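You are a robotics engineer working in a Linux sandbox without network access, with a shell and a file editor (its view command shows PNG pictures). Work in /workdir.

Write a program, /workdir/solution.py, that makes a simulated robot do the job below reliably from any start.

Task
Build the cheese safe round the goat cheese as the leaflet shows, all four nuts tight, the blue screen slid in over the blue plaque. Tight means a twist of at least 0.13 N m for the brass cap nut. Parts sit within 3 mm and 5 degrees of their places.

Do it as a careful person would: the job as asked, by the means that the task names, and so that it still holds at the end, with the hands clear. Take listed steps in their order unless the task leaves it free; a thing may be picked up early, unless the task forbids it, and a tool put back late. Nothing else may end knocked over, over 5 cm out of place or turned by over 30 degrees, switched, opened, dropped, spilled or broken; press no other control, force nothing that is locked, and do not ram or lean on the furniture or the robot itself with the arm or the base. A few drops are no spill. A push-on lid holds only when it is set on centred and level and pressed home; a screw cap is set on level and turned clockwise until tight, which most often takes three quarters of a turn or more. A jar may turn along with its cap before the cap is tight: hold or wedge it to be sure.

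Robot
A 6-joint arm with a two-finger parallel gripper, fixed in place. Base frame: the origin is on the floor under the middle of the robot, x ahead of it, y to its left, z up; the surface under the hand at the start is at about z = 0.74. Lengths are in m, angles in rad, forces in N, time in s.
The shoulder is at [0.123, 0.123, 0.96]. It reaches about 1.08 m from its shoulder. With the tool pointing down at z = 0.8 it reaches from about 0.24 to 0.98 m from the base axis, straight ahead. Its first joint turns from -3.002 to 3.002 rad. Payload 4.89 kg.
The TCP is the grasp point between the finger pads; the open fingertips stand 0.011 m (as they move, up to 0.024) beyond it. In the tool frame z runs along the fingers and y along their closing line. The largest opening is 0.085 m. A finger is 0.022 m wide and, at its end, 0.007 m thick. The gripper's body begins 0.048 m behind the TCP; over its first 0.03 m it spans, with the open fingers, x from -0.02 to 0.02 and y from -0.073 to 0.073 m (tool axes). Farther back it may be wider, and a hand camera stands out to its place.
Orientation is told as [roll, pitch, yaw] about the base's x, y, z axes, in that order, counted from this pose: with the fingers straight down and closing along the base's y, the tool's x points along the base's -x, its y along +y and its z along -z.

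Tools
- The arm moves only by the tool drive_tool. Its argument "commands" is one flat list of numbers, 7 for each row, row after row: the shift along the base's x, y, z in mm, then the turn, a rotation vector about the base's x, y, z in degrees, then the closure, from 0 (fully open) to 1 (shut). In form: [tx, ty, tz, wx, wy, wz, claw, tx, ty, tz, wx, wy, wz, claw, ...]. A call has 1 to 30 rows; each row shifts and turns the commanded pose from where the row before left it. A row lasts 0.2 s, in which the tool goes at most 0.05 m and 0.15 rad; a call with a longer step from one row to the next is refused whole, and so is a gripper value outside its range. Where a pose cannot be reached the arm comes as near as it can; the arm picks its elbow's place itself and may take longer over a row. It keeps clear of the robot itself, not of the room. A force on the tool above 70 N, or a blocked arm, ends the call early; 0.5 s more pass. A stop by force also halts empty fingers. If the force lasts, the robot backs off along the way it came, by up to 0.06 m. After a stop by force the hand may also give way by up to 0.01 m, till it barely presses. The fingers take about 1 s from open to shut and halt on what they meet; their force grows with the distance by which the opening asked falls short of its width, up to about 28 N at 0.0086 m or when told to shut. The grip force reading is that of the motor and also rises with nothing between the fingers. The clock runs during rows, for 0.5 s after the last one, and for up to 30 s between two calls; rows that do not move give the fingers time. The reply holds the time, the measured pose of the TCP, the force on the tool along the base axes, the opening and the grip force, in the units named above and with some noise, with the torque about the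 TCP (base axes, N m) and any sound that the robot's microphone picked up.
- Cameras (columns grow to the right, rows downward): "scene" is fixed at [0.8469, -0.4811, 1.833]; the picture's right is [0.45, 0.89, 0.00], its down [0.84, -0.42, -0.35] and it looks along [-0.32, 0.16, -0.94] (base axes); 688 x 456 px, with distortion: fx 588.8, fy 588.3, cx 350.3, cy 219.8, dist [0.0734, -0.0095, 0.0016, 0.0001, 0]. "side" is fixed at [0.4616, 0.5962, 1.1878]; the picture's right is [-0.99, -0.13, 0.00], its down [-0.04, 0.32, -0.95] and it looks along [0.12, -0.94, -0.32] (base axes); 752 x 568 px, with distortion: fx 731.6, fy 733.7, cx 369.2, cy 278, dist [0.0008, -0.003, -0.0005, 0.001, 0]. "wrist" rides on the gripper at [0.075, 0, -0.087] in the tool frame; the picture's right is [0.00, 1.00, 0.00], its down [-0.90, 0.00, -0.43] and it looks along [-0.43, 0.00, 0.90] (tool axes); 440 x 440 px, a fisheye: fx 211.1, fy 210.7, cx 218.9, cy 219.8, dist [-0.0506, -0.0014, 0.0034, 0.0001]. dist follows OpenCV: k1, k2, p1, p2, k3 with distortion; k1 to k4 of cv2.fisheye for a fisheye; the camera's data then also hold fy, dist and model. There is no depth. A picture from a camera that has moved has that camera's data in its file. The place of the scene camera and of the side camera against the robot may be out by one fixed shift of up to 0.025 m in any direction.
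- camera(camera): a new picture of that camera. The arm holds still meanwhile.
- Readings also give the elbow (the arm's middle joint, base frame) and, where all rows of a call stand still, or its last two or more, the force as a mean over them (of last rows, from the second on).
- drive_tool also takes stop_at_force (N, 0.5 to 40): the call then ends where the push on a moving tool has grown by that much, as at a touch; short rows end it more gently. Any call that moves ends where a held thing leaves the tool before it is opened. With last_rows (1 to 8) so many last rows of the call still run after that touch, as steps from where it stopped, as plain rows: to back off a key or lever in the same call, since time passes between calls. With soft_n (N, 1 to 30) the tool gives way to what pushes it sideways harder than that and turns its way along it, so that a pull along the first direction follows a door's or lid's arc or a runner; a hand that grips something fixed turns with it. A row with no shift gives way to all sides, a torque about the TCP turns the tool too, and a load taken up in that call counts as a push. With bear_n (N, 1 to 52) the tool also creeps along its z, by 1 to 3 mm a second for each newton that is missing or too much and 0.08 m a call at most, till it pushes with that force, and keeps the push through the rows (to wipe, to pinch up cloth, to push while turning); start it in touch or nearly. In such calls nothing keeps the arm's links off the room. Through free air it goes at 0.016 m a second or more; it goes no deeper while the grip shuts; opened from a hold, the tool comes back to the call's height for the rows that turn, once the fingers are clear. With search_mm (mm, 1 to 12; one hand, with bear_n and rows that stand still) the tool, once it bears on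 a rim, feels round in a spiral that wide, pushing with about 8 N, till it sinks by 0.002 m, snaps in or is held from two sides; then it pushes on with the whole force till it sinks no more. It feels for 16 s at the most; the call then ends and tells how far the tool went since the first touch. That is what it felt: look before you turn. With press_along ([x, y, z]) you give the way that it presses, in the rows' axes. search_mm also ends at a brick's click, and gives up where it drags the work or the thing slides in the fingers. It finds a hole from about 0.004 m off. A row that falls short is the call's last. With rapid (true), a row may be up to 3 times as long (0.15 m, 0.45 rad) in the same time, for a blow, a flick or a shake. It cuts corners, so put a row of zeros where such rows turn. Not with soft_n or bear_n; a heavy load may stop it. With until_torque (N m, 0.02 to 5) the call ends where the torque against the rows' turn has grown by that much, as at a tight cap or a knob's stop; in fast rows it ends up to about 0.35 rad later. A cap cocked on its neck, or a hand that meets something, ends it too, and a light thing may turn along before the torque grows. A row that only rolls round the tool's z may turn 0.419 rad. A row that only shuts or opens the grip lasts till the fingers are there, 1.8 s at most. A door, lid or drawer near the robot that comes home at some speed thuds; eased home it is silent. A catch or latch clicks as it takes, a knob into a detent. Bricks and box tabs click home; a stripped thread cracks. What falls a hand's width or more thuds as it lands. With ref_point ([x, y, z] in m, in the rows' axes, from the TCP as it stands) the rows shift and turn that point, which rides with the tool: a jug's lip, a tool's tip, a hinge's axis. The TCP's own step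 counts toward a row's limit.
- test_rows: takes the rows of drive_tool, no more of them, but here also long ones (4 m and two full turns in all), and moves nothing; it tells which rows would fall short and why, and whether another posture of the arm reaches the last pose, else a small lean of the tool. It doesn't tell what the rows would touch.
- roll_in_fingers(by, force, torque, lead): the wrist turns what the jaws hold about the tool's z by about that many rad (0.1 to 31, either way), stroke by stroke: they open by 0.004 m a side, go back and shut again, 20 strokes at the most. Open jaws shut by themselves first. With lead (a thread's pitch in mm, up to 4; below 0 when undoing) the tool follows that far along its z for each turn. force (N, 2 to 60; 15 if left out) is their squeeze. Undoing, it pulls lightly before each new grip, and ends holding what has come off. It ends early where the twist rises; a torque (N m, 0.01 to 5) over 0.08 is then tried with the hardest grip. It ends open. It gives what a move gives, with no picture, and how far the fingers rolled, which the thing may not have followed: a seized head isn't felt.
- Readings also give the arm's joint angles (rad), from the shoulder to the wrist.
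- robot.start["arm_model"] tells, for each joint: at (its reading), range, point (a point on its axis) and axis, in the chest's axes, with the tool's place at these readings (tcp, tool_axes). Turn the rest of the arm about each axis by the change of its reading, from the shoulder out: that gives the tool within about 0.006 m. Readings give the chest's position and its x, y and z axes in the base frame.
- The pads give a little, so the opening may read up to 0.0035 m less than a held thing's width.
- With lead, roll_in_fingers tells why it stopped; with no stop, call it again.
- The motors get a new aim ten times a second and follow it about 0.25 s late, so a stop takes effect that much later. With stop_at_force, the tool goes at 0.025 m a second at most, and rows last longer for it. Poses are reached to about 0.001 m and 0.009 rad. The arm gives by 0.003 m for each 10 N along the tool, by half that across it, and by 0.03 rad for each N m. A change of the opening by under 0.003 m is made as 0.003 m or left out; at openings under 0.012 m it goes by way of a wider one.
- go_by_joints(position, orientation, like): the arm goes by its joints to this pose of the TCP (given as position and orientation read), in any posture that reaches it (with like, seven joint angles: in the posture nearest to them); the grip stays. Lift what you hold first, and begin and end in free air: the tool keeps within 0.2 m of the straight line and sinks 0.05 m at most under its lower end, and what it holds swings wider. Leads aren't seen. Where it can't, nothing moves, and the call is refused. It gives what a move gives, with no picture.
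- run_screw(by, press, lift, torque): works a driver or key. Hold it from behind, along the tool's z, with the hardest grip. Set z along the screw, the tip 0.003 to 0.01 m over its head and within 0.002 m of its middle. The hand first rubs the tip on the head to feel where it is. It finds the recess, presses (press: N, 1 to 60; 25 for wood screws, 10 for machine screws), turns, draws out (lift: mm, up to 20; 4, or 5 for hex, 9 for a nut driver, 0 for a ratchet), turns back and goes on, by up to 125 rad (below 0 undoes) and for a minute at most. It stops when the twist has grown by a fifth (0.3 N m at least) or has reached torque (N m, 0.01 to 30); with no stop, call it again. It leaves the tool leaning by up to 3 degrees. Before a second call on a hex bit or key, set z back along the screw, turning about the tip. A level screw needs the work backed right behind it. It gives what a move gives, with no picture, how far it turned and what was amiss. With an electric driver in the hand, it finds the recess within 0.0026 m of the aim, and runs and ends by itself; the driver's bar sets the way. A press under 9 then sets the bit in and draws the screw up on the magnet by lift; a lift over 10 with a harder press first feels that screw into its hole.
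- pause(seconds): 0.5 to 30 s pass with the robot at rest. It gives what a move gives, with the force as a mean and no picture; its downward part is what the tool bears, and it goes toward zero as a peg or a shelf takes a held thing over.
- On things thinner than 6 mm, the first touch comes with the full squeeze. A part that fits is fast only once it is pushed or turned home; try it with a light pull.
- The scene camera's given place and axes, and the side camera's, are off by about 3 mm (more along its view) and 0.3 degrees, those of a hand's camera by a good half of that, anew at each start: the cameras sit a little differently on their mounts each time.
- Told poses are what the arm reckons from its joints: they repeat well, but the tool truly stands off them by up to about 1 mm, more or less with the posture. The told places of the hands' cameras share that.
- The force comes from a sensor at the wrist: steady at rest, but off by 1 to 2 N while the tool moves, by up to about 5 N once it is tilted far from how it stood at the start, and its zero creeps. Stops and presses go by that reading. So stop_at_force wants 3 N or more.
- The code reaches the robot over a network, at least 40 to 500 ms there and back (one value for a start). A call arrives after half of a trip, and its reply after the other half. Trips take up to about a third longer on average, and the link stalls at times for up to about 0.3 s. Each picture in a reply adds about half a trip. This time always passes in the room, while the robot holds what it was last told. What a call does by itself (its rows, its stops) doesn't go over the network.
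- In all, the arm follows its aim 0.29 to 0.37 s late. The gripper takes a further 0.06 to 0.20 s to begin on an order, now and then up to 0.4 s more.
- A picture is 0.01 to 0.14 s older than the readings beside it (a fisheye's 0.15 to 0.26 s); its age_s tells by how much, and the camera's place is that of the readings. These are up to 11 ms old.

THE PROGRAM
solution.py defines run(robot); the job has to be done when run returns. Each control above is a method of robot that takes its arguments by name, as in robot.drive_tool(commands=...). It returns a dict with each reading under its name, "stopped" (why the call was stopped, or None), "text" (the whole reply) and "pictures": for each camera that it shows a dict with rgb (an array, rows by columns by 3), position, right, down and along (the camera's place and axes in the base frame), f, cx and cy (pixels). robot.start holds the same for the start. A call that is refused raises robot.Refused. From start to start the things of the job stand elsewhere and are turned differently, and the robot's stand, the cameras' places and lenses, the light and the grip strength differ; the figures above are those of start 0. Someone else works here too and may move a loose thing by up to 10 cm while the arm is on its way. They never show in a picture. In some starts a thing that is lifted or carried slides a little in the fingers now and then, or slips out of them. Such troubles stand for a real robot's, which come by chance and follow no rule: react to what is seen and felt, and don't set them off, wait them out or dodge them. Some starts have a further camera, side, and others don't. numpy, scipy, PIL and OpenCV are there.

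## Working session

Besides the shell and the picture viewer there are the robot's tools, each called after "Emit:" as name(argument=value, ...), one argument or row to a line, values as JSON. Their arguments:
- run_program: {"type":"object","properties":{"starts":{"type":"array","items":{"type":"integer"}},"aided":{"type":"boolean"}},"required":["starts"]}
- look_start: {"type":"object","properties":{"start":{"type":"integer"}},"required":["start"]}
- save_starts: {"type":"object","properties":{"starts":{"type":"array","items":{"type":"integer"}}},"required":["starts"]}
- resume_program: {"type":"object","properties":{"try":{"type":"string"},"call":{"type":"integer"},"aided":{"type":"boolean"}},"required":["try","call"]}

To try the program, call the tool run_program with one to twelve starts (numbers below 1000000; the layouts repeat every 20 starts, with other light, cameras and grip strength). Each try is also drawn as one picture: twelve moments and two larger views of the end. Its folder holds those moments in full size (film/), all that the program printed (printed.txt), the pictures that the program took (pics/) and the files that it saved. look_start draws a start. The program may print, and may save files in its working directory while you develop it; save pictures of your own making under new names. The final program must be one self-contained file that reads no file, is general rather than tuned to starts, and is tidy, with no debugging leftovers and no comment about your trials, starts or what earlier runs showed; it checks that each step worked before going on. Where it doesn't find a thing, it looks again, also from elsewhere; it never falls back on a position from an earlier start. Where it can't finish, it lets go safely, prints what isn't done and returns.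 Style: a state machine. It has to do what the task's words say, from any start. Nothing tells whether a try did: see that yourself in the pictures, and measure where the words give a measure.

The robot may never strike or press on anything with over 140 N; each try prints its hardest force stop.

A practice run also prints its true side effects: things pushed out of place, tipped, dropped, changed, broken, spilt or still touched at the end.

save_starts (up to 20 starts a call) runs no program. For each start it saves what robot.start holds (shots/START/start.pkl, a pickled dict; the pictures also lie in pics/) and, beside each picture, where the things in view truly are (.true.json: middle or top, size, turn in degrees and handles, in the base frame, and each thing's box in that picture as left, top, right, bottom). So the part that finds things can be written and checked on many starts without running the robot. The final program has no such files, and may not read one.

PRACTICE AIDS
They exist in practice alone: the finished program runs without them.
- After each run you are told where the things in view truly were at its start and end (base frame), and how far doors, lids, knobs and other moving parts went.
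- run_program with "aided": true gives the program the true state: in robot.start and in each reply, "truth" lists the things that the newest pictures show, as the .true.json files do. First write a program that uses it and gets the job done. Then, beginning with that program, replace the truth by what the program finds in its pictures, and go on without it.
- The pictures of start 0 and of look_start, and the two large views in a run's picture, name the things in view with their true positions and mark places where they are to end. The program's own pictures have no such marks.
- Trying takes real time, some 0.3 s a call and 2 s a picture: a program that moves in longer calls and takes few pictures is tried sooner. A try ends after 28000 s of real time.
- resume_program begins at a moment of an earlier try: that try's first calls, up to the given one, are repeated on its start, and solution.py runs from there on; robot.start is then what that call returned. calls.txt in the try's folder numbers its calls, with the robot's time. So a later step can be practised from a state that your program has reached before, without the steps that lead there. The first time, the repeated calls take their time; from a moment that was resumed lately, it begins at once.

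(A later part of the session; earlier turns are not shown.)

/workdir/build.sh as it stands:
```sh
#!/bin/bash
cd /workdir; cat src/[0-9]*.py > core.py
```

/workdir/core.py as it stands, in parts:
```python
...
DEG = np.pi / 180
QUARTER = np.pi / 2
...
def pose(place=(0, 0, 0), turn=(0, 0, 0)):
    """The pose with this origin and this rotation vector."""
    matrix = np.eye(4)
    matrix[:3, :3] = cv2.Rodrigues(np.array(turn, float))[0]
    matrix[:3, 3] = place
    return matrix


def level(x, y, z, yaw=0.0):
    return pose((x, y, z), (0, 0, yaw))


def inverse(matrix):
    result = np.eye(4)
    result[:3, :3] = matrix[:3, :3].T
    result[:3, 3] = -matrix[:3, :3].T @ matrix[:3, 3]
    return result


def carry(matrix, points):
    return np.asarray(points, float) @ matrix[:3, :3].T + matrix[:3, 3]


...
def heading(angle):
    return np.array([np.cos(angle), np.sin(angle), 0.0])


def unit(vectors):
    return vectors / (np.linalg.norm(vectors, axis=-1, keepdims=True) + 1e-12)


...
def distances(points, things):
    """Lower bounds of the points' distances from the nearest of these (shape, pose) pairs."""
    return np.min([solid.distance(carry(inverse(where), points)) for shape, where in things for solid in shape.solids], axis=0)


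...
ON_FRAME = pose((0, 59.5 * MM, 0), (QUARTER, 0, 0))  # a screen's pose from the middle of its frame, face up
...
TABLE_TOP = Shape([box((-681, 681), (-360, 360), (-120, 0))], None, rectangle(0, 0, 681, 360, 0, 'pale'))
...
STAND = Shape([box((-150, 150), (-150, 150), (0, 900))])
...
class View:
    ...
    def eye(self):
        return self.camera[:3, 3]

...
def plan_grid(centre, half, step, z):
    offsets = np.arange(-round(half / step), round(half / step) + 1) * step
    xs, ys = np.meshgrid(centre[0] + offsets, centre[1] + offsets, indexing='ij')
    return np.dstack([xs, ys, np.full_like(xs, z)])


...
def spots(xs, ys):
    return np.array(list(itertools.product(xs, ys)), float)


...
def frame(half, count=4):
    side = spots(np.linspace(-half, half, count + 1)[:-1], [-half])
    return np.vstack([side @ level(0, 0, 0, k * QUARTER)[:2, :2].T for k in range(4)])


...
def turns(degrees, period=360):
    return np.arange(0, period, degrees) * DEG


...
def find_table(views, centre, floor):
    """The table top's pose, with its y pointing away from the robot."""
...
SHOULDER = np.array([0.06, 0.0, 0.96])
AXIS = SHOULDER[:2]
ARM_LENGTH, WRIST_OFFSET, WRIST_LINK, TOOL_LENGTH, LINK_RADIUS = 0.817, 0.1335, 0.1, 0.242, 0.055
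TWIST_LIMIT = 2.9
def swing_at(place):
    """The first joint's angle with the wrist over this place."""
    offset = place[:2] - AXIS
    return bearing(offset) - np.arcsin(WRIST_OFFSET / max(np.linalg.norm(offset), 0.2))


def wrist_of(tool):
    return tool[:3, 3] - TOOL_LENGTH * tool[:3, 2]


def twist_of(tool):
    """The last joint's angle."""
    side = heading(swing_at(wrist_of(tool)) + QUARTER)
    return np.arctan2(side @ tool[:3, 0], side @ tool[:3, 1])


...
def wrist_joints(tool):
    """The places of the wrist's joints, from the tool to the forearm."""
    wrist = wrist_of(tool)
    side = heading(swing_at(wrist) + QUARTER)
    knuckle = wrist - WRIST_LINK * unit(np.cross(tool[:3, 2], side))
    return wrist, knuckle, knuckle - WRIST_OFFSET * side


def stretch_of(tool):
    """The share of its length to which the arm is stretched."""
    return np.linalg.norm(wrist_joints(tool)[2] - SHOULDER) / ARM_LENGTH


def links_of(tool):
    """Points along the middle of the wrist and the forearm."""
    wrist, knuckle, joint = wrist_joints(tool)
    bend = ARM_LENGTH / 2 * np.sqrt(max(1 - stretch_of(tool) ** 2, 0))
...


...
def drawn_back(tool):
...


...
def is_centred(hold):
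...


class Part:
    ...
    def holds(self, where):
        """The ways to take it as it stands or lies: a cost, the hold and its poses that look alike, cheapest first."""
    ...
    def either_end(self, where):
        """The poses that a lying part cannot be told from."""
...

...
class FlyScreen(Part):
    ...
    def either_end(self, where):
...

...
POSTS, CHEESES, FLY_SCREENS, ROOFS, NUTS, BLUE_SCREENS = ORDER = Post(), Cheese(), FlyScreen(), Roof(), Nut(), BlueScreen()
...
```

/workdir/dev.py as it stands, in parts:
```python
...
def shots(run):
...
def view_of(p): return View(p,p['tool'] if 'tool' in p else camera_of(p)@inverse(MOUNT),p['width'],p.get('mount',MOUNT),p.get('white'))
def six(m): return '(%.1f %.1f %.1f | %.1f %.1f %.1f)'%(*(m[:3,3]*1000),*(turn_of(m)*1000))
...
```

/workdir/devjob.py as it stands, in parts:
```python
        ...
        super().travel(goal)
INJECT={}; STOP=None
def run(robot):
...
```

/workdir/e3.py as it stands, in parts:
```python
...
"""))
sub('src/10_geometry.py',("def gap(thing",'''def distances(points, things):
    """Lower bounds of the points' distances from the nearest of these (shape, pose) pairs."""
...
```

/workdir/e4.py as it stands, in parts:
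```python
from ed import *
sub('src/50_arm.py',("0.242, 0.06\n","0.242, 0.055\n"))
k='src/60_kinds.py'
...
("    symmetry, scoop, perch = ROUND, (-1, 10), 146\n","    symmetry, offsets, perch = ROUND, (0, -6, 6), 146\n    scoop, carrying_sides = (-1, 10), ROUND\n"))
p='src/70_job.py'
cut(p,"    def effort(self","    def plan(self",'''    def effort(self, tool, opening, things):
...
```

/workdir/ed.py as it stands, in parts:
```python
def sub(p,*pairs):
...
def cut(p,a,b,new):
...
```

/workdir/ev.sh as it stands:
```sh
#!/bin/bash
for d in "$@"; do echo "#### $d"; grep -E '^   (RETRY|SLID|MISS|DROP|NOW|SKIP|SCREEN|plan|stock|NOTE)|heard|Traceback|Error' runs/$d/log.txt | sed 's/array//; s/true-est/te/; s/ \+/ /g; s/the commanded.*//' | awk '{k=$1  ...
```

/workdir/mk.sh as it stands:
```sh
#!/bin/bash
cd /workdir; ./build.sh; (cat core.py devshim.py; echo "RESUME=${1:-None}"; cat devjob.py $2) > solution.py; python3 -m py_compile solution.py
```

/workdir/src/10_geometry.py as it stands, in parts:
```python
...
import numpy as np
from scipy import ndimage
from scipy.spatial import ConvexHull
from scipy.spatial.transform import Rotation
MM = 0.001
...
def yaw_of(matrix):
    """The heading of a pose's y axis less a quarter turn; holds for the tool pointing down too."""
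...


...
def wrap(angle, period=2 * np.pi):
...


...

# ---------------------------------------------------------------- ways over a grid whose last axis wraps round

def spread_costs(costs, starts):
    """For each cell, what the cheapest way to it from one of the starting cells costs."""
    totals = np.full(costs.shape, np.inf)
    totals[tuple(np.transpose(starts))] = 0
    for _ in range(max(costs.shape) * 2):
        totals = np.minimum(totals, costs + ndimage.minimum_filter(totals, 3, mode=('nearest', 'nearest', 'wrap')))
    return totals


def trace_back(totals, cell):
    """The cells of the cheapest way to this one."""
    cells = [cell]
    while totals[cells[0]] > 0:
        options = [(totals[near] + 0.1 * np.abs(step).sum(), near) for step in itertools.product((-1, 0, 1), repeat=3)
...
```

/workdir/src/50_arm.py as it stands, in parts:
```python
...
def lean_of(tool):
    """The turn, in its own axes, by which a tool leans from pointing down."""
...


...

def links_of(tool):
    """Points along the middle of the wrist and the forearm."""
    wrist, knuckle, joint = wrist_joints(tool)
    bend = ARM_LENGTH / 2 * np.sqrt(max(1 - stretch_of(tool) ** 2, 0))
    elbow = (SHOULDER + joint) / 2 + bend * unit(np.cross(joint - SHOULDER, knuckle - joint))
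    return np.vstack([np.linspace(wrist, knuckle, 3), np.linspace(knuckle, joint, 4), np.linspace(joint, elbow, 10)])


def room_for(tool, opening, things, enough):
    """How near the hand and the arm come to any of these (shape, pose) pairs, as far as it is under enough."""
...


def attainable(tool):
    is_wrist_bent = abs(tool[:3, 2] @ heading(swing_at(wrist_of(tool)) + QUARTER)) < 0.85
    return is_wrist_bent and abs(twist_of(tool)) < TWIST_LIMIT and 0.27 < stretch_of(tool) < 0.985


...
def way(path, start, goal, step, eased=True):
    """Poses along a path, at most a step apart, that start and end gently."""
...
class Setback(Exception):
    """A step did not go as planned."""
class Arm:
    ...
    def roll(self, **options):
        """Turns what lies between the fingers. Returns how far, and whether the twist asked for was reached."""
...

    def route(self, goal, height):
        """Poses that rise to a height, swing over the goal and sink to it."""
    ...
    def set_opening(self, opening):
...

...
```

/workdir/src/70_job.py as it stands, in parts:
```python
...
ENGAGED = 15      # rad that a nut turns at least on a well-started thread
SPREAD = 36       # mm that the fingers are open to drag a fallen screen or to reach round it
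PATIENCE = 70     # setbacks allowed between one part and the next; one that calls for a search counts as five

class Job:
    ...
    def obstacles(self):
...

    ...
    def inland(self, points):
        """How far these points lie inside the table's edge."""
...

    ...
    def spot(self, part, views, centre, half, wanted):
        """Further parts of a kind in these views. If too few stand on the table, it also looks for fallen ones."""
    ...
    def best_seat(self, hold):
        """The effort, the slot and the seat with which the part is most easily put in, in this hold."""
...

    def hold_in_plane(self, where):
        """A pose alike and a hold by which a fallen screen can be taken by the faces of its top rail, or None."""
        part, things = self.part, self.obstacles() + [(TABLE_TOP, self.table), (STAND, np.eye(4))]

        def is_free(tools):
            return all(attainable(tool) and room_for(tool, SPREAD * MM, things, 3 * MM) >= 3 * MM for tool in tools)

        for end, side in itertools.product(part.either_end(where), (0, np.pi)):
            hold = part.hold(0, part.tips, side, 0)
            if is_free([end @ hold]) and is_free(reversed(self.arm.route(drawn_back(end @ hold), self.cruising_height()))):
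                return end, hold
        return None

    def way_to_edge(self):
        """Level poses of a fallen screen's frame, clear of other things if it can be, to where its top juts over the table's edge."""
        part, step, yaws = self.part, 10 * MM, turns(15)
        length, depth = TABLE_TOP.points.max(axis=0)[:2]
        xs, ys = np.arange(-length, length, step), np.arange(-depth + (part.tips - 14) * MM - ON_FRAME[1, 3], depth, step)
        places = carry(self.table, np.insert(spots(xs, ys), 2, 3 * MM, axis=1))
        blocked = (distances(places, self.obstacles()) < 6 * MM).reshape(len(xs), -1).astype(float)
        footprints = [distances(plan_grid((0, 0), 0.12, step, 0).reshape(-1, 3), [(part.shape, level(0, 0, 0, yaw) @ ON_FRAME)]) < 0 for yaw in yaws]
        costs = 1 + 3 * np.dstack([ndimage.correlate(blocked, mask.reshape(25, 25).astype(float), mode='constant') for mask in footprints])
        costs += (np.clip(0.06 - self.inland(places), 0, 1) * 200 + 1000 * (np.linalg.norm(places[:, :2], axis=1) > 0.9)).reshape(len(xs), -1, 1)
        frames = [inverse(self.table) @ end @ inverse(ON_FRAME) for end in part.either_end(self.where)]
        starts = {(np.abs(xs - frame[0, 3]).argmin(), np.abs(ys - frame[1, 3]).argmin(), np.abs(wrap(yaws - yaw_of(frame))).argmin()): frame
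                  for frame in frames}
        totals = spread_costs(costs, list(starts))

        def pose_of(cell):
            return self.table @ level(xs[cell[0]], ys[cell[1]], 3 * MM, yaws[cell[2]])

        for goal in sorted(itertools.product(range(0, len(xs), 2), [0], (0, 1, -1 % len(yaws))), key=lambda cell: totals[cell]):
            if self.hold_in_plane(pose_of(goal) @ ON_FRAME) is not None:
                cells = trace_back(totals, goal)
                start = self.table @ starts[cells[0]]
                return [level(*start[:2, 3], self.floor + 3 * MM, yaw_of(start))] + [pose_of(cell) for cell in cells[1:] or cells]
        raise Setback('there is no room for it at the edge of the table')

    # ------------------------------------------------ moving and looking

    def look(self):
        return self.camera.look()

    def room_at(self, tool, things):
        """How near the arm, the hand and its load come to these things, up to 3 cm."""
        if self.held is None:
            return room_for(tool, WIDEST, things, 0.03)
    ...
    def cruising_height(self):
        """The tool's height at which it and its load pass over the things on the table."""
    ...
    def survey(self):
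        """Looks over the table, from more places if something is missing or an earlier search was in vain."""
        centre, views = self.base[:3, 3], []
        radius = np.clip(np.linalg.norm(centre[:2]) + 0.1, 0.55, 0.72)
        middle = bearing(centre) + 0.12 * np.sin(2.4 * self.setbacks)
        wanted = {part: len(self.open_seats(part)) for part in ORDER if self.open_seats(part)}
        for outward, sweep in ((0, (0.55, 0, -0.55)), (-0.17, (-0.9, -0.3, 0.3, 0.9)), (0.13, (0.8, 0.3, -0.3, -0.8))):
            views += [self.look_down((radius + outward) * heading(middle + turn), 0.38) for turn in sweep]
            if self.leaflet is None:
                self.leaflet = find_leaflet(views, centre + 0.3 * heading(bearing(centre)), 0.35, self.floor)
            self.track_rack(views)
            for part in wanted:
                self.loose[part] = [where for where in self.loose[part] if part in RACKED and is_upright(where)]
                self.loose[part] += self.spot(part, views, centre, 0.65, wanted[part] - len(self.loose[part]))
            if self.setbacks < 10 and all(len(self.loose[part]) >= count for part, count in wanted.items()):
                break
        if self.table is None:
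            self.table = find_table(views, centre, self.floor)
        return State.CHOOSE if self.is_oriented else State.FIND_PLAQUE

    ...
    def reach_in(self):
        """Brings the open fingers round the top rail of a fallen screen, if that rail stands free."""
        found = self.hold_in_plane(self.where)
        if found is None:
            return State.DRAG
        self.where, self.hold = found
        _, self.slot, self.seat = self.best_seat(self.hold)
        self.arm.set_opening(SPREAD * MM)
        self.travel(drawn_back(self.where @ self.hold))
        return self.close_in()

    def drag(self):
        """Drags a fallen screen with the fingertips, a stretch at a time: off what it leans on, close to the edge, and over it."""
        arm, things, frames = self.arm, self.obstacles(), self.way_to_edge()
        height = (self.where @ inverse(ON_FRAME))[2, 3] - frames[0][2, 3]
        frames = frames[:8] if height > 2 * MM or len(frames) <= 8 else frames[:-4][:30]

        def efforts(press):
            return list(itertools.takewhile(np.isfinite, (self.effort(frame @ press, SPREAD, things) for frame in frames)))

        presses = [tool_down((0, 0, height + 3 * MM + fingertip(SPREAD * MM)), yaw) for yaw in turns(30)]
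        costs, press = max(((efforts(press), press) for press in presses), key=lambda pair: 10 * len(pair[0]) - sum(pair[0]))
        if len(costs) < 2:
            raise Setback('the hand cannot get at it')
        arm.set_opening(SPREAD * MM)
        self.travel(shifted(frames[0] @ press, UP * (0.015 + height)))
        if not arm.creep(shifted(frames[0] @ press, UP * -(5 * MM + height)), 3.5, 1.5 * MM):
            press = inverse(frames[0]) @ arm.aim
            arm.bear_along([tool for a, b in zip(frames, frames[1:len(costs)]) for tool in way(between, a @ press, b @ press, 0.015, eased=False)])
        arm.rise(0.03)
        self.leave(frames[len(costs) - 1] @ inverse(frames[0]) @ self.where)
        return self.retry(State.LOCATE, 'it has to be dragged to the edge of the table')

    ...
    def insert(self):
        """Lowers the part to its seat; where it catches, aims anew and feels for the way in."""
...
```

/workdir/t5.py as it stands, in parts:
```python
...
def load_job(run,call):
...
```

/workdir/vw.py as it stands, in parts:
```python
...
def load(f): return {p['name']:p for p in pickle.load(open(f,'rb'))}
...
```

View /workdir/runs/035_start18/film.png

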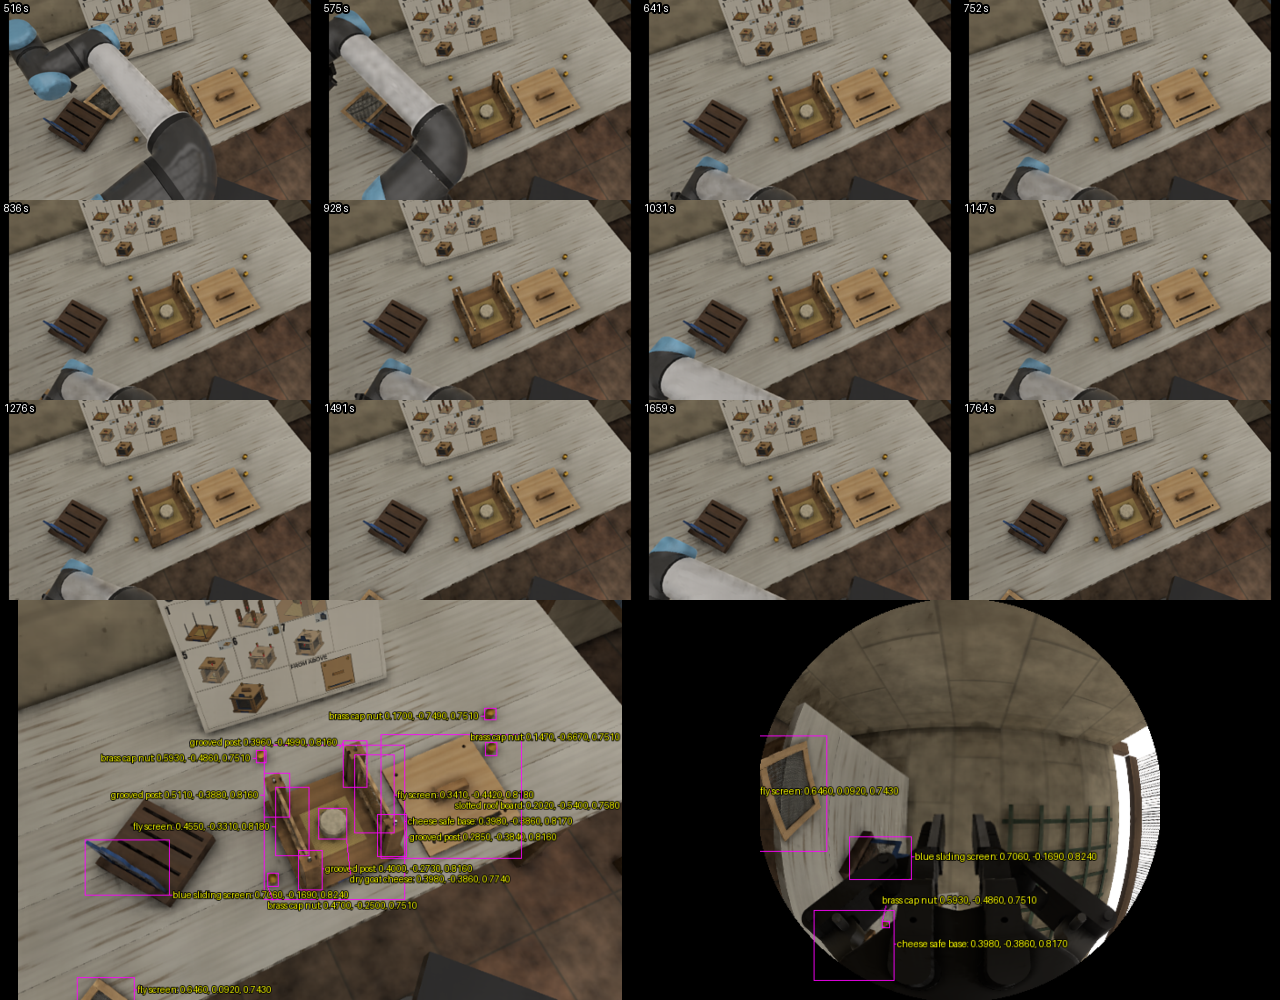

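```bash
cd /workdir; cat > t29.py <<'E'
from t5 import *
def fold_of(tool):
    wrist,knuckle,joint=wrist_joints(tool); out=heading(swing_at(wrist))
    pitch=lambda v:np.arctan2(-v[2],v@out)
    return pitch(joint-SHOULDER)+np.arccos(min(stretch_of(tool),1))-pitch(wrist-knuckle)
S=shots('035_start18')
for n in S:
    if 505<int(n)<520 and 'tool' in S[n]: t=S[n]['tool']; print(n,np.degrees(fold_of(t))+90,np.degrees(S[n]['last']['joint angles']),stretch_of(t))
T=pickle.load(open('tables.pkl','rb'))
for n in (8,10,15,18,5,7):
    t=T[n][0]; o=carry(inverse(t),[*AXIS,0.74]); print('layout',n,'axis along %.0f from edge %.0f'%(o[0]*1000,-o[1]*1000-360))
    for psi in (-60,-45,-30,-15,0,15,30,45,60):
        row=''
        for x in np.arange(-0.66,0.67,0.03):
            w=t@level(x,-0.36-0.028,0.003,psi*DEG)
            c='.'
            for s in (0,np.pi):
                tool=w@pose(turn=(-QUARTER,0,0))@pose(turn=(0,0,s))
                tool=w@pose(turn=(-QUARTER,0,0))@pose(turn=(0,0,s))
                ok=True
                for tl in (tool,drawn_back(tool)):
                    side=abs(tl[:3,2]@heading(swing_at(wrist_of(tl))+QUARTER))
                    if fold_of(tl)>175*DEG: c='f'; ok=False
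                    elif side>0.94: c='s'; ok=False
                    elif not 0.27<stretch_of(tl)<0.985: c='r'; ok=False
                    elif abs(twist_of(tl))>TWIST_LIMIT: c='t'; ok=False
                    elif distances(links_of(tl),[(TABLE_TOP,t),(STAND,np.eye(4))]).min()<LINK_RADIUS+0.005: c='c'; ok=False
                if ok: c='#' if side<0.85 else '+'; break
            row+=c
        print('%4d'%psi,row)
E
python3 t29.py
```

```text
510 110.26672220513714 [ -3.61  20.28   0.    92.48 112.7   90.01 -11.57] 0.6919570045184065
layout 8 axis along -1 from edge 211
 -60 rrrr###############+scsssssffffffffffffffffff
 -45 rr###########++++ssssssssssrrrrsssssffffffff+
 -30 ++++++ssssssssssssssssssrrrrrrrrrrrsssssffsss
 -15 ssssssssssssssssssssssrrrrrrrrrrcccssssssssss
   0 ssssssssfffffffffffssrrrrrrrrcccc####++++ssss
  15 sssssfffffffffffffsrrrrrrrrccc###############
  30 ###ffffffffffffffsrrrrrrrccc#################
  45 #fffffffffffffffrrrrrrrccc#################rr
  60 ffffffffffffffrrrrrrrrcc#################rrrr
layout 10 axis along 150 from edge 210
 -60 rrrrrrrrr###############+scsssssfffffffffffff
 -45 rrrrrrr###########++++ssssssssssrrrrsssssffff
 -30 rrrrr++++++ssssssssssssssssssrrrrrrrrrrrsssss
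 -15 sssssssssssssssssssssssssssrrrrrrrrrrcccsssss
   0 sssssssssssssfffffffffffssrrrrrrrrcccc####+++
  15 ssssssssssfffffffffffffsrrrrrrrrccc##########
  30 ########ffffffffffffffsrrrrrrrccc############
  45 ######fffffffffffffffrrrrrrrccc##############
  60 ccccfffffffffffffffrrrrrrrrcc################
layout 15 axis along -43 from edge 277
 -60 rrr##########+++ssssssffffffffffffffffffffff#
 -45 r#+++++++++sssssssssfffffffffffffffffffffff##
 -30 sssssssssssssssssfffffffffsssssssssffffffssss
 -15 ssssssssssffffffffffffsrrrrrrrrccssssssssssss
   0 ssssssffffffffffffffrrrrrrrrrccccssssssssssss
  15 +++fffffffffffffffrrrrrrrrcccc#######++++++++
  30 #fffffffffffffffrrrrrrrrccccc##############rr
  45 ffffffffffffffsrrrrrrrccccc##############rrrr
  60 ffffffffffffsrrrrrrrcccc###############rrrrrr
layout 18 axis along -43 from edge 329
 -60 rrr#######++++sssssssfffffffffffffffffffffff#
 -45 r++++++sssssssssssfffffffffffffffffffffffff##
 -30 ssssssssssssssfffffffffffffffffffffffffffs+++
 -15 ssssssssfffffffffffffffffsssssssssssssfssssss
   0 ssssssffffffffffffffffrrrrrrrccccssssssssssss
  15 +##ffffffffffffffffsrrrrrrccccc++++++++++++++
  30 #ffffffffffffffffsrrrrrrccccc##############rr
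  45 ffffffffffffffssrrrrrccccc###############rrrr
  60 ffffffffffffssrrrrccc##################rrrrrr
layout 5 axis along 58 from edge 377
 -60 rrrrrrr###+++++sssssssssfffffffffffffffffffff
 -45 rrrrr++sssssssssssssfffffffffffffffffffffffff
 -30 ssssssssssssssffffffffffffffffffffffffffffff+
 -15 ssssssssssssffffffffffffffffffffsssfffffffsss
   0 ssssss+++ffffffffffffffffffsssrrsssssssssssss
  15 #######fffffffffffffffffsrrrrcccccsssssssssss
  30 #####ffffffffffffffffsrrrrrcccc##############
  45 ###fffffffffffffffssrrrrccc#################r
  60 cccffffffffffffssrrrcc####################rrr
layout 7 axis along -42 from edge 428
 -60 rrrr++++++sssssssssfffffffffffffffffffffff###
 -45 rrsssssssssssssfffffffffffffffffffffffffff###
 -30 ssssssssssssffffffffffffffffffffffffffff#####
 -15 sssssssssfffffffffffffffffffffffffffffsssssss
   0 ++++++fffffffffffffffffffssssssssssssssssssss
  15 ####fffffffffffffffffssssssssssssssssssssssss
  30 ##ffffffffffffffffssrrcccss++++++++++++++++rr
  45 #ffffffffffffffsssccc++#################rrrrr
  60 fffffffffffffsssss+###################rrrrrrr
```

```bash
cd /workdir; cat > t29.py <<'E'
from t5 import *
def wrist_joints(tool):
    wrist = wrist_of(tool)
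    side = heading(swing_at(wrist) + QUARTER)
    link=unit(np.cross(tool[:3, 2], side))
    if link[2]>0: link=-link
    knuckle = wrist - WRIST_LINK * link
    return wrist, knuckle, knuckle - WRIST_OFFSET * side
core.wrist_joints=wrist_joints
T=pickle.load(open('tables.pkl','rb'))
for n in (8,10,15,18,5,7):
    t=T[n][0]; o=carry(inverse(t),[*AXIS,0.74]); print('layout',n,'axis along %.0f from edge %.0f'%(o[0]*1000,-o[1]*1000-360))
    for psi in (-45,-30,-15,0,15,30,45):
        row=''
        for x in np.arange(-0.66,0.67,0.03):
            w=t@level(x,-0.36-0.028,0.003,psi*DEG)
            tool=w@pose(turn=(-QUARTER,0,0))
            ok=True
            for tl in (tool,drawn_back(tool)):
                side=abs(tl[:3,2]@heading(swing_at(wrist_of(tl))+QUARTER))
                if np.linalg.norm(wrist_of(tl)[:2]-AXIS)<0.22: c='a'; ok=False
                elif side>0.94: c='s'; ok=False
                elif not 0.27<core.stretch_of(tl)<0.985: c='r'; ok=False
                elif distances(core.links_of(tl),[(TABLE_TOP,t),(STAND,np.eye(4))]).min()<LINK_RADIUS+0.005: c='c'; ok=False
            if ok: c='#' if side<0.85 else '+'
            row+=c
        print('%4d'%psi,row)
E
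python3 t29.py
```

```text
layout 8 axis along -1 from edge 211
 -45 rr###########++++sssssaaaaaaaaaaaaaaassss++++
 -30 ++++++ssssssssssssssaaaaaaaaaaaaaarssssssssss
 -15 ssssssssssssssssssaaaaaaaaaaaaaacccssssssssss
   0 ssssssssssssssssaaaaaaaaaaaaacccc####++++ssss
  15 sssss+++++++caaaaaaaaaaaaaaccc###############
  30 #########craaaaaaaaaaaaaaccc#################
  45 #######caaaaaaaaaaaaaaaccc#################rr
layout 10 axis along 150 from edge 210
 -45 rrrrrrr###########++++sssssaaaaaaaaaaaaaaasss
 -30 rrrrr++++++ssssssssssssssaaaaaaaaaaaaaarsssss
 -15 sssssssssssssssssssssssaaaaaaaaaaaaaacccsssss
   0 sssssssssssssssssssssaaaaaaaaaaaaacccc####+++
  15 ssssssssss+++++++caaaaaaaaaaaaaaccc##########
  30 ##############craaaaaaaaaaaaaaccc############
  45 ############caaaaaaaaaaaaaaaccc##############
layout 15 axis along -43 from edge 277
 -45 r#+++++++++ssssssssssaaaaaaaaaaaaaaccccc+####
 -30 sssssssssssssssssssaaaaaaaaaaaaaassssssssssss
 -15 ssssssssssssssssaaaaaaaaaaaaaaaccssssssssssss
   0 sssssssssss++raaaaaaaaaaaaaarccccssssssssssss
  15 ++++++#####aaaaaaaaaaaaaaacccc#######++++++++
  30 #########aaaaaaaaaaaaaaaccccc##############rr
  45 #######aaaaaaaaaaaaaarccccc##############rrrr
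layout 18 axis along -43 from edge 329
 -45 r++++++ssssssssssssssaaaaaaaaaaaaarccccc#####
 -30 sssssssssssssssssssaaaaaaaaaaaaaasssssssss+++
 -15 sssssssssssssss+aaaaaaaaaaaaaaassssssssssssss
   0 sssssss+++++#raaaaaaaaaaaaaarccccssssssssssss
  15 +##########aaaaaaaaaaaaaaaccccc++++++++++++++
  30 #########aaaaaaaaaaaaaarccccc##############rr
  45 #######raaaaaaaaaaaaaccccc###############rrrr
layout 5 axis along 58 from edge 377
 -45 rrrrr++sssssssssssssssss+raaaaaaaaaaaccc#####
 -30 sssssssssssssssssssss+raaaaaaaaaaaaaccccc++++
 -15 ssssssssssssssss+++#aaaaaaaaaaaaaasssssssssss
   0 ssssss+++++++####aaaaaaaaaaaaaarsssssssssssss
  15 ###############aaaaaaaaaaaaaacccccsssssssssss
  30 #############aaaaaaaaaaaaarcccc##############
  45 ############aaaaaaaaaaarccc#################r
layout 7 axis along -42 from edge 428
 -45 rrssssssssssssssssss++#craaaaaarcc###########
 -30 ssssssssssssssss++##raaaaaaaaaarccc##########
 -15 ssssssssss++++###aaaaaaaaaaaaasssssssssssssss
   0 +++++++#######raaaaaaaaaaaassssssssssssssssss
  15 ############raaaaaaaaaaaassssssssssssssssssss
  30 ###########aaaaaaaaaaacccss++++++++++++++++rr
  45 ##########raaaaaaaccc++#################rrrrr
```

```bash
cd /workdir; cat ed.py; grep -l "out of reach" runs/0[23]*/log.txt | head -20; grep -h "out of reach" runs/03[012]*/log.txt runs/02[6-9]*/log.txt | cut -c1-260 | head
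```

```text
def sub(p,*pairs):
    s=open(p).read()
    for a,b in pairs:
        assert s.count(a)==1,(p,a,s.count(a))
        s=s.replace(a,b)
    open(p,'w').write(s)
def cut(p,a,b,new):
    s=open(p).read(); i=s.index(a); j=s.index(b,i); open(p,'w').write(s[:i]+new+s[j:])
runs/020_start10/log.txt
runs/020_start8/log.txt
runs/022_start17/log.txt
runs/022_start23/log.txt
runs/023_start17/log.txt
runs/024_start17/log.txt
runs/026_start17/log.txt
runs/027_start1/log.txt
runs/027_start101/log.txt
runs/027_start16/log.txt
runs/032_start1047/log.txt
runs/032_start18/log.txt
runs/032_start19/log.txt
runs/035_start18/log.txt
  #382 drive 11 z 1119.1 F [-0.1, 0.2, -0.1] w 30.0 0.1 out of reach, approached as far as the arm can: row 5 (row 5: the arm would meet the robot's body; short by 0.015 m and 0.017 rad)
  #488 drive 11 z 1119.3 F [-0.6, -0.5, -0.4] w 28.4 0.1 out of reach, approached as far as the arm can: row 6 (row 6: the arm would meet the robot's body; short by 0.006 m and 0.0 rad)
  #249 drive 11 z 1120.1 F [-0.9, -0.2, 0.1] w 18.0 0.1 out of reach, approached as far as the arm can: row 7 (row 7: the arm would meet the robot's body; short by 0.03 m and 0.035 rad)
  #271 drive 11 z 1118.9 F [-0.6, -0.5, 1.0] w 18.0 0.0 out of reach, approached as far as the arm can: row 7 (row 7: the arm would meet the robot's body; short by 0.005 m and 0.0 rad)
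  #295 drive 11 z 1119.1 F [-0.6, -1.1, 0.4] w 18.0 0.0 out of reach, approached as far as the arm can: row 9 (row 9: the arm would meet the robot's body; short by 0.021 m and 0.035 rad)
  #471 drive 11 z 1119.5 F [-0.2, 0.0, 0.6] w 28.6 0.0 out of reach, approached as far as the arm can: row 10 (row 10: the arm would meet the robot's body; short by 0.004 m and 0.0 rad)
  #19 drive 11 z 1118.3 F [0.0, -0.4, 0.3] w 85.1 0.0 out of reach, approached as far as the arm can: row 8 (row 8: the arm would meet the robot's body; short by 0.029 m and 0.035 rad)
  #19 drive 11 z 1120.1 F [0.5, 0.1, -0.3] w 85.3 0.1 out of reach, approached as far as the arm can: row 6 (row 6: the arm would meet the robot's body; short by 0.011 m and 0.017 rad)
  #19 drive 11 z 1118.0 F [0.2, -0.1, -0.8] w 85.2 0.1 out of reach, approached as far as the arm can: row 6 (row 6: the arm would meet the robot's body; short by 0.011 m and 0.017 rad)
  #695 drive 11 z 1117.5 F [-1.4, -0.5, -1.9] w 28.4 0.0 out of reach, approached as far as the arm can: row 9 (row 9: the arm would meet the robot's body; short by 0.007 m and 0.017 rad)
```

```bash
cd /workdir; python3 - <<'E'
from ed import *
g='src/10_geometry.py'
s=open(g).read(); i=s.index('# ---------------------------------------------------------------- ways over a grid')
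s=s[:i]+'''# ---------------------------------------------------------------- ways over a grid

def cheapest_ways(costs, starts):
    """For each cell of a grid over x, y and heading, the cost of the cheapest way to it and the cell before it on that way.

    The heading wraps round, and changes only along with the place.
    """
    cells = np.arange(costs.size).reshape(costs.shape)
    steps = [step for step in itertools.product((-1, 0, 1), repeat=3) if any(step[:2])]
    targets = np.column_stack([np.roll(cells, step, (0, 1, 2)).ravel() for step in steps])
    weights = costs.ravel()[targets] * np.linalg.norm(steps, axis=1)
    weights[cells[0].ravel()] = weights[cells[:, -1].ravel()] = np.inf
    graph = sparse.csr_matrix((weights.ravel(), targets.ravel(), np.arange(costs.size + 1) * len(steps)))
    return sparse.csgraph.dijkstra(graph, indices=starts, return_predecessors=True, min_only=True)[:2]
'''
s=s.replace('from scipy import ndimage\n','from scipy import ndimage, sparse\n')
open(g,'w').write(s)
sub('src/50_arm.py',('''def links_of(tool):''','''def fold_of(tool):
    """The angle by which the wrist's first link is folded back from the forearm."""
    wrist, knuckle, joint = wrist_joints(tool)
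    chord, link = (np.arctan2(-line[2], line @ heading(swing_at(wrist))) for line in (joint - SHOULDER, wrist - knuckle))
    return chord + np.arccos(min(stretch_of(tool), 1)) - link


def links_of(tool):'''),
('''< 0.85
    return is_wrist_bent and abs(twist_of(tool)) < TWIST_LIMIT and 0.27 < stretch_of(tool) < 0.985''','''< 0.92
    return is_wrist_bent and abs(twist_of(tool)) < TWIST_LIMIT and 0.27 < stretch_of(tool) < 0.985 and fold_of(tool) < 172 * DEG'''))
j='src/70_job.py'
cut(j,'    def hold_in_plane','    # ------------------------------------------------ moving and looking','''    def hold_in_plane(self, where):
        """A pose alike and a hold by which a fallen screen can be taken by the faces of its top rail, or None."""
        part, things = self.part, self.obstacles() + [(TABLE_TOP, self.table), (STAND, np.eye(4))]

        def is_free(tools):
            return all(map(attainable, tools)) and all(room_for(tool, JAWS * MM, things, 3 * MM) >= 3 * MM for tool in tools)

        for (_, hold, alike), end in itertools.product(part.holds(np.eye(4)), part.either_end(where)):
            for turn in alike:
                tool = end @ turn @ hold
                is_open = tool[2, 3] > self.floor + 0.02 or self.inland(tool[:3, 3]) < 0
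                if is_open and is_free([tool]) and is_free(self.arm.route(drawn_back(tool), self.cruising_height())[::-2]):
                    return end @ turn, hold
        return None

    def way_to_edge(self):
        """Level poses of a fallen screen's frame, clear of other things if it can be, to where its top juts over the table's edge."""
        part, step, yaws = self.part, 20 * MM, turns(10)
        length, depth = TABLE_TOP.points.max(axis=0)[:2]
        xs, ys = np.arange(-length, length, step), np.arange(FOOTING - depth, depth, step)
        places = carry(self.table, np.insert(spots(xs, ys), 2, 3 * MM, axis=1))
        blocked = (distances(places, self.obstacles()) < 10 * MM).reshape(len(xs), -1).astype(float)
        footprints = [distances(plan_grid((0, 0), 6 * step, step, 0).reshape(-1, 3), [(part.shape, level(0, 0, 0, yaw) @ ON_FRAME)]) < 0 for yaw in yaws]
        costs = 1 + 12 * np.dstack([ndimage.correlate(blocked, mask.reshape(13, 13).astype(float), mode='constant') for mask in footprints])
        costs += (np.clip(0.06 - self.inland(places), 0, 1) * 200 + 1000 * (np.linalg.norm(places[:, :2], axis=1) > 0.9)).reshape(len(xs), -1, 1)
        cells = np.arange(costs.size).reshape(costs.shape)
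        frames = [inverse(self.table) @ end @ inverse(ON_FRAME) for end in part.either_end(self.where)]
        starts = {cells[np.abs(xs - frame[0, 3]).argmin(), np.abs(ys - frame[1, 3]).argmin(), np.abs(wrap(yaws - yaw_of(frame))).argmin()]:
                  self.table @ level(*frame[:2, 3], 3 * MM, yaw_of(frame)) for frame in frames}
        totals, before = cheapest_ways(costs, list(starts))

        def pose_of(cell):
            i, j, k = np.unravel_index(cell, costs.shape)
            return self.table @ level(xs[i], ys[j], 3 * MM, yaws[k])

        for goal in sorted(cells[3:-3:2, 0, np.abs(wrap(yaws)) < 35 * DEG].ravel(), key=lambda cell: totals[cell]):
            if all(self.hold_in_plane(pose_of(goal) @ level(0, 4 * MM, 0, slip * DEG) @ ON_FRAME) for slip in (-6, 6)):
                trail = [goal]
                while trail[0] not in starts:
                    trail.insert(0, before[trail[0]])
                return [starts[trail[0]]] + [pose_of(cell) for cell in trail[1:] or trail]
        raise Setback('there is no room for it at the edge of the table')

''')
sub(j,('''SPREAD = 36       # mm that the fingers are open to drag a fallen screen or to reach round it
''','''SPREAD, JAWS = 76, 30  # mm that the fingers are open to drag a fallen screen, and to reach round it
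FOOTING = 0.018   # how far inside the table's edge the middle of a jutting screen stays
'''),
('''        _, self.slot, self.seat = self.best_seat(self.hold)
        self.arm.set_opening(SPREAD * MM)''','''        if is_centred(self.hold):
            _, self.slot, self.seat = self.best_seat(self.hold)
        self.arm.set_opening(JAWS * MM)'''),
('frames = frames[:8] if height > 2 * MM or len(frames) <= 8 else frames[:-4][:30]','frames = frames[:5] if height > 2 * MM or len(frames) <= 5 else frames[:-2][:20]'),
('(-0.17, (-0.9','(-0.13, (-0.9'))
E
./build.sh; cat > t27.py <<'E'
from t5 import *
j=load_job('032_start18',242); S=shots('032_start18'); V=[view_of(S[n]) for n in ('244','246','248')]
j.table=find_table(V,j.base[:3,3],j.floor); print(six(j.table))
t0=time.time(); r=j.spot(FLY_SCREENS,V,j.base[:3,3],0.65,1); print([six(w) for w in r],time.time()-t0)
j.where=j.spot(FLY_SCREENS,[view_of(S['242'])],r[0][:3,3],0.13,1)[0]; print(j.hold_in_plane(j.where))
T=pickle.load(open('tables.pkl','rb'))
def show(j):
    t0=time.time(); fr=j.way_to_edge(); e,h=j.hold_in_plane(fr[-1]@ON_FRAME)
    print('%.1fs'%(time.time()-t0),len(fr),[tuple((np.r_[(inverse(j.table)@f)[:2,3]*1000,np.degrees(yaw_of(inverse(j.table)@f))]).round().astype(int).tolist()) for f in fr[::max(1,len(fr)//5)]+fr[-1:]],'hold x %.0f lean %.0f'%(h[0,3]*1000,np.degrees(lean_of(h)[1])))
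show(j)
for n in (8,10,15,5,7):
  r=T[n][1]; st=pickle.load(open(f'runs/{r}/states.pkl','rb'))
  c=[k for k in st if pickle.loads(st[k])['_'][:2]==('ALIGN',2)][0]
  j=load_job(r,c); j.table=T[n][0]; j.held=None
  for part in (FLY_SCREENS,BLUE_SCREENS):
    j.part=part; p=(j.rack[:3,3]+j.base[:3,3])/2*0.85; j.where=level(p[0],p[1],j.floor+0.003,n)@ON_FRAME; print(n,end=' '); show(j)
E
python3 t27.py
```

```text
(517.0 -516.3 739.4 | -0.0 -0.0 -2354.9)
['(625.2 -411.3 736.5 | 200.6 1789.4 2350.5)'] 0.7927100658416748
NoneTraceback (most recent call last):
  File "/workdir/t27.py", line 10, in <module>
    show(j)
    ~~~~^^^
  File "/workdir/t27.py", line 8, in show
    t0=time.time(); fr=j.way_to_edge(); e,h=j.hold_in_plane(fr[-1]@ON_FRAME)
                                        ^^^
TypeError: cannot unpack non-iterable NoneType object
```

```bash
cd /workdir; sed -i 's/for slip in (-6, 6)):/for slip in (0, -8, 8)):/' src/70_job.py; ./build.sh; python3 t27.py
```

```text
(517.0 -516.3 739.4 | -0.0 -0.0 -2354.9)
['(625.2 -411.3 736.5 | 200.6 1789.4 2350.5)'] 0.8621523380279541
None
1.2s 36 [(-200, -30, -58), (-301, 98, -10), (-441, 38, 30), (-541, -62, 30), (-561, -202, 30), (-621, -342, 30), (-621, -342, 30)] hold x -46 lean -12
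8 0.5s 11 [(-194, -206, 8), (-241, -202, 10), (-281, -222, 10), (-321, -262, -10), (-341, -302, -30), (-341, -342, -30), (-341, -342, -30)] hold x 2 lean 12
8 0.4s 23 [(-194, -206, -172), (-281, -242, -170), (-361, -282, -150), (-441, -282, -110), (-521, -282, -70), (-581, -302, -30), (-581, -342, -30)] hold x -0 lean 0
10 0.3s 12 [(-153, -191, -57), (-201, -162, -70), (-241, -202, -50), (-241, -242, -50), (-261, -282, -30), (-261, -322, -30), (-261, -342, -30)] hold x 2 lean 12
10 0.3s 12 [(-153, -191, -57), (-201, -162, -70), (-241, -202, -50), (-241, -242, -50), (-261, -282, -30), (-261, -322, -30), (-261, -342, -30)] hold x -0 lean 0
15 0.3s 35 [(-162, -282, -86), (-221, -142, -90), (-321, -62, -80), (-461, -82, -70), (-541, -222, -30), (-541, -342, -30)] hold x 2 lean 12
15 0.5s 35 [(-162, -282, -86), (-201, -142, -90), (-321, -62, -80), (-461, -82, -70), (-541, -222, -30), (-541, -342, -30)] hold x 2 lean 12
5 0.4s 42 [(-119, -265, 61), (-161, -222, 90), (-221, -62, 90), (-381, -22, 70), (-541, -162, 30), (-541, -322, 30), (-541, -342, 30)] hold x -2 lean -12
5 0.7s 52 [(-119, -265, 61), (-161, -302, -40), (-161, -182, -90), (-301, -22, -80), (-501, -122, -30), (-541, -322, -10), (-541, -342, -10)] hold x -5 lean -24
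7 0.9s 17 [(-172, -249, -4), (-161, -302, 0), (-101, -302, 0), (-41, -302, 0), (19, -302, 0), (59, -322, 10), (59, -342, 20)] hold x 5 lean 24
7 1.1s 25 [(-172, -249, 176), (-201, -202, -130), (-161, -262, -80), (-161, -282, -30), (-61, -302, 0), (-21, -342, 30)] hold x 5 lean 24
```

```bash
cd /workdir; cat x5.py; sed -i "s/^INJECT={}; STOP=None/INJECT={}; STOP=None; PATIENCE=70/" devjob.py; echo "STOP='fly screen'; PATIENCE=22" > x5.py; ./mk.sh "('032_start18',242)" x5.py
```

```text
STOP='fly screen'
```

Emit:
resume_program(
  try="032_start18",
  call=242,
  aided=true,
)

```text
start 18: the program ran to its end; ended at 699 s after 64 calls; force stops 0; side effects: none; picture: runs/037_start18/film.png
truly, at the start (base frame, m): cheese safe base middle [0.398, -0.386, 0.817], turned -136.0 degrees; grooved post middle [0.441, -0.178, 0.802], turned -117.0 degrees; grooved post middle [0.645, -0.466, 0.802], turned 76.0 degrees; grooved post middle [0.267, -0.312, 0.802], turned 118.0 degrees; grooved post middle [0.583, -0.419, 0.802], turned 73.0 degrees; fly screen middle [0.689, -0.288, 0.805], turned -11.0 degrees; fly screen middle [0.696, -0.25, 0.805], turned -11.0 degrees; fly screen middle [0.703, -0.213, 0.805], turned -11.0 degrees; blue sliding screen middle [0.71, -0.176, 0.824], turned -11.0 degrees; slotted roof board middle [0.202, -0.54, 0.758], turned -135.0 degrees; dry goat cheese middle [0.378, -0.673, 0.756], turned -63.0 degrees; brass cap nut middle [0.47, -0.25, 0.751], turned 157.0 degrees; brass cap nut middle [0.17, -0.749, 0.751], turned 131.0 degrees; brass cap nut middle [0.147, -0.667, 0.751], turned 43.0 degrees; brass cap nut middle [0.593, -0.486, 0.751], turned -129.0 degrees
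truly, at the end (base frame, m): cheese safe base middle [0.398, -0.386, 0.817], turned -136.0 degrees; grooved post middle [0.4, -0.273, 0.816], turned -137.0 degrees; grooved post middle [0.511, -0.388, 0.816], turned 134.0 degrees; grooved post middle [0.285, -0.384, 0.816], turned -47.0 degrees; grooved post middle [0.396, -0.499, 0.816], turned 44.0 degrees; fly screen middle [0.455, -0.331, 0.818], turned -46.0 degrees; fly screen middle [0.341, -0.442, 0.818], turned -46.0 degrees; fly screen middle [0.454, -0.443, 0.818], turned 44.0 degrees; blue sliding screen middle [0.71, -0.175, 0.824], turned -11.0 degrees; slotted roof board middle [0.202, -0.54, 0.758], turned -135.0 degrees; dry goat cheese middle [0.398, -0.386, 0.774], turned -49.0 degrees; brass cap nut middle [0.47, -0.25, 0.751], turned 157.0 degrees; brass cap nut middle [0.17, -0.749, 0.751], turned 131.0 degrees; brass cap nut middle [0.147, -0.667, 0.751], turned 43.0 degrees; brass cap nut middle [0.593, -0.486, 0.751], turned -129.0 degrees; leaflet middle [0.628, -0.707, 0.873], turned -140.0 degrees
fly screen: it has to be dragged to the edge of the table
fly screen: it has to be dragged to the edge of the table
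fly screen: it has to be dragged to the edge of the table
fly screen: it has to be dragged to the edge of the table
fly screen: it has to be gripped anew
```

```bash
cd /workdir; W=170 ./ev.sh 037_start18; grep -A45 "REACH_IN" runs/037_start18/log.txt | tail -48 | cut -c1-150
```

```text
#### 037_start18
 stock [0, 0, 1, 1, 4, 1] True
 NOTE drag 36 [-200. -30. -58.] [-621. -342. 30.] tilt 74 te (([-0.2 , 0.25, 0.27]), 106)
 RETRY fly screen DRAG -> LOCATE #254 it has to be dragged to the edge of the table
 NOTE drag 36 [-199. -19. -53.] [-621. -342. 30.] tilt 90 te (([-0.06, 0.04, 0.58]), 90)
 RETRY fly screen DRAG -> LOCATE #261 it has to be dragged to the edge of the table
 NOTE drag 17 [-539. -19. 30.] [-621. -342. 30.] tilt 90 te (([-0.89, -0.44, 0.58]), 90)
 RETRY fly screen DRAG -> LOCATE #268 it has to be dragged to the edge of the table
 NOTE drag 3 [-621. -302. 30.] [-621. -342. 30.] tilt 90 te (([-0.93, -0.56, 0.58]), 90)
 RETRY fly screen DRAG -> LOCATE #274 it has to be dragged to the edge of the table
 NOTE lying te [-0.68 0.13 0.58] 90 75.0 153
 RETRY fly screen LIFT -> PARK #283 it has to be gripped anew
 NOTE done fly screen
  #272 drive 14 3.5 z 760.3 F [-1.0, -0.7, 1.3] w 76.0 0.4 stopped in row 14: touch
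  #273 drive 8 6 z 759.8 F [0.0, -2.8, 7.1] w 76.8 3.3 
  #274 drive 7 z 787.1 F [-1.1, -0.1, -0.8] w 76.0 0.0 
   RETRY fly screen DRAG -> LOCATE #274 it has to be dragged to the edge of the table
== LOCATE:fly screen call 274 t 614
  #275 drive 9 z 963.8 F [-1.2, -0.8, 0.2] w 76.0 0.0 
== REACH_IN:fly screen call 276 t 617
  #277 drive 30 z 959.4 F [2.6, -4.5, 0.3] w 30.0 0.1 
  #278 drive 14 z 742.0 F [2.7, -6.8, 2.0] w 30.0 0.0 
  #279 drive 10 6 z 742.3 F [2.6, -6.3, 1.1] w 30.0 0.0 
== GRASP:fly screen call 279 t 631
   NOTE lying true-est [-0.68  0.13  0.58] 90 75.0 153
  #280 drive 3 z 742.7 F [2.42, -6.6, 2.53] w 6.0 41.0 
== LIFT:fly screen call 281 t 633
  #282 drive 7 z 777.3 F [2.7, -6.8, 0.3] w 6.0 40.9 
   RETRY fly screen LIFT -> PARK #283 it has to be gripped anew
== PARK:fly screen call 283 t 635
  #284 drive 30 z 1101.3 F [-1.1, 0.3, 0.4] w 6.0 41.1 
  #285 drive 18 z 936.9 F [-1.4, -0.2, 0.6] w 6.0 41.4 
  #286 drive 30 4 z 895.1 F [-1.7, 0.2, 0.6] w 6.0 40.7 
  #287 drive 8 4 z 892.7 F [-1.3, 0.3, 1.4] w 6.0 41.2 stopped in row 4: touch
  #288 drive 3 z 892.7 F [-1.04, 0.23, 0.97] w 14.8 0.1 
== SQUARE_UP:fly screen call 288 t 657
  #289 drive 10 z 890.4 F [-1.0, -0.1, 0.0] w 14.8 0.1 
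== GRASP:fly screen call 289 t 660
  #290 drive 3 z 890.3 F [-0.94, -0.05, 0.13] w 6.0 41.0 
== LIFT:fly screen call 291 t 662
  #292 drive 7 z 924.8 F [-0.7, -0.2, 0.2] w 6.0 41.5 
== ALIGN:fly screen call 293 t 664
  #294 drive 19 z 1071.6 F [-1.1, -0.4, 0.5] w 6.0 41.1 
   track #295 0.97 [-0.44 -0.1   0.  ] true-est [-0.57 -0.38]
  #296 drive 2 z 1071.5 F [-1.2, -0.2, 0.4] w 6.0 40.4 
  #297 drive 24 3.5 z 1001.9 F [-1.7, 0.2, 0.6] w 6.0 40.8 
   track #298 0.94 [0.23 0.17 0.  ] true-est [-0.53 -0.1 ]
== SLIDE_IN:fly screen call 298 t 676
  #299 drive 23 3.5 z 979.2 F [-0.5, -1.1, 1.3] w 6.0 41.6 
  #300 drive 30 3.5 z 888.7 F [-1.7, -0.2, 0.3] w 6.0 41.3 
  #301 drive 2 3.5 z 883.2 F [-0.7, 0.1, 1.0] w 6.0 40.7 
  #302 drive 12 3.5 z 876.4 F [-1.2, -0.1, 0.8] w 6.0 41.1 stopped in row 10: touch
   lower fly screen 0.1
== RELEASE:fly screen call 302 t 692
  #303 drive 3 z 876.4 F [-1.22, 0.06, 0.72] w 18.0 0.1 
  #304 drive 7 z 916.2 F [-0.8, 0.0, 0.5] w 18.0 0.0 
== VERIFY:fly screen call 304 t 696
  #305 drive 8 z 999.6 F [-0.3, 0.3, 0.3] w 18.0 0.0 
   track #306 0.76 [ 0.04 -0.06  0.  ] true-est [-0.45 -0.12]
   seen fly screen #306 [0.94, 0.94, 0.55, 0.58] (0.0 0.1 0.6 | -0 0 -3) true [-0.13 -0.32  1.08]
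   NOTE done fly screen
```

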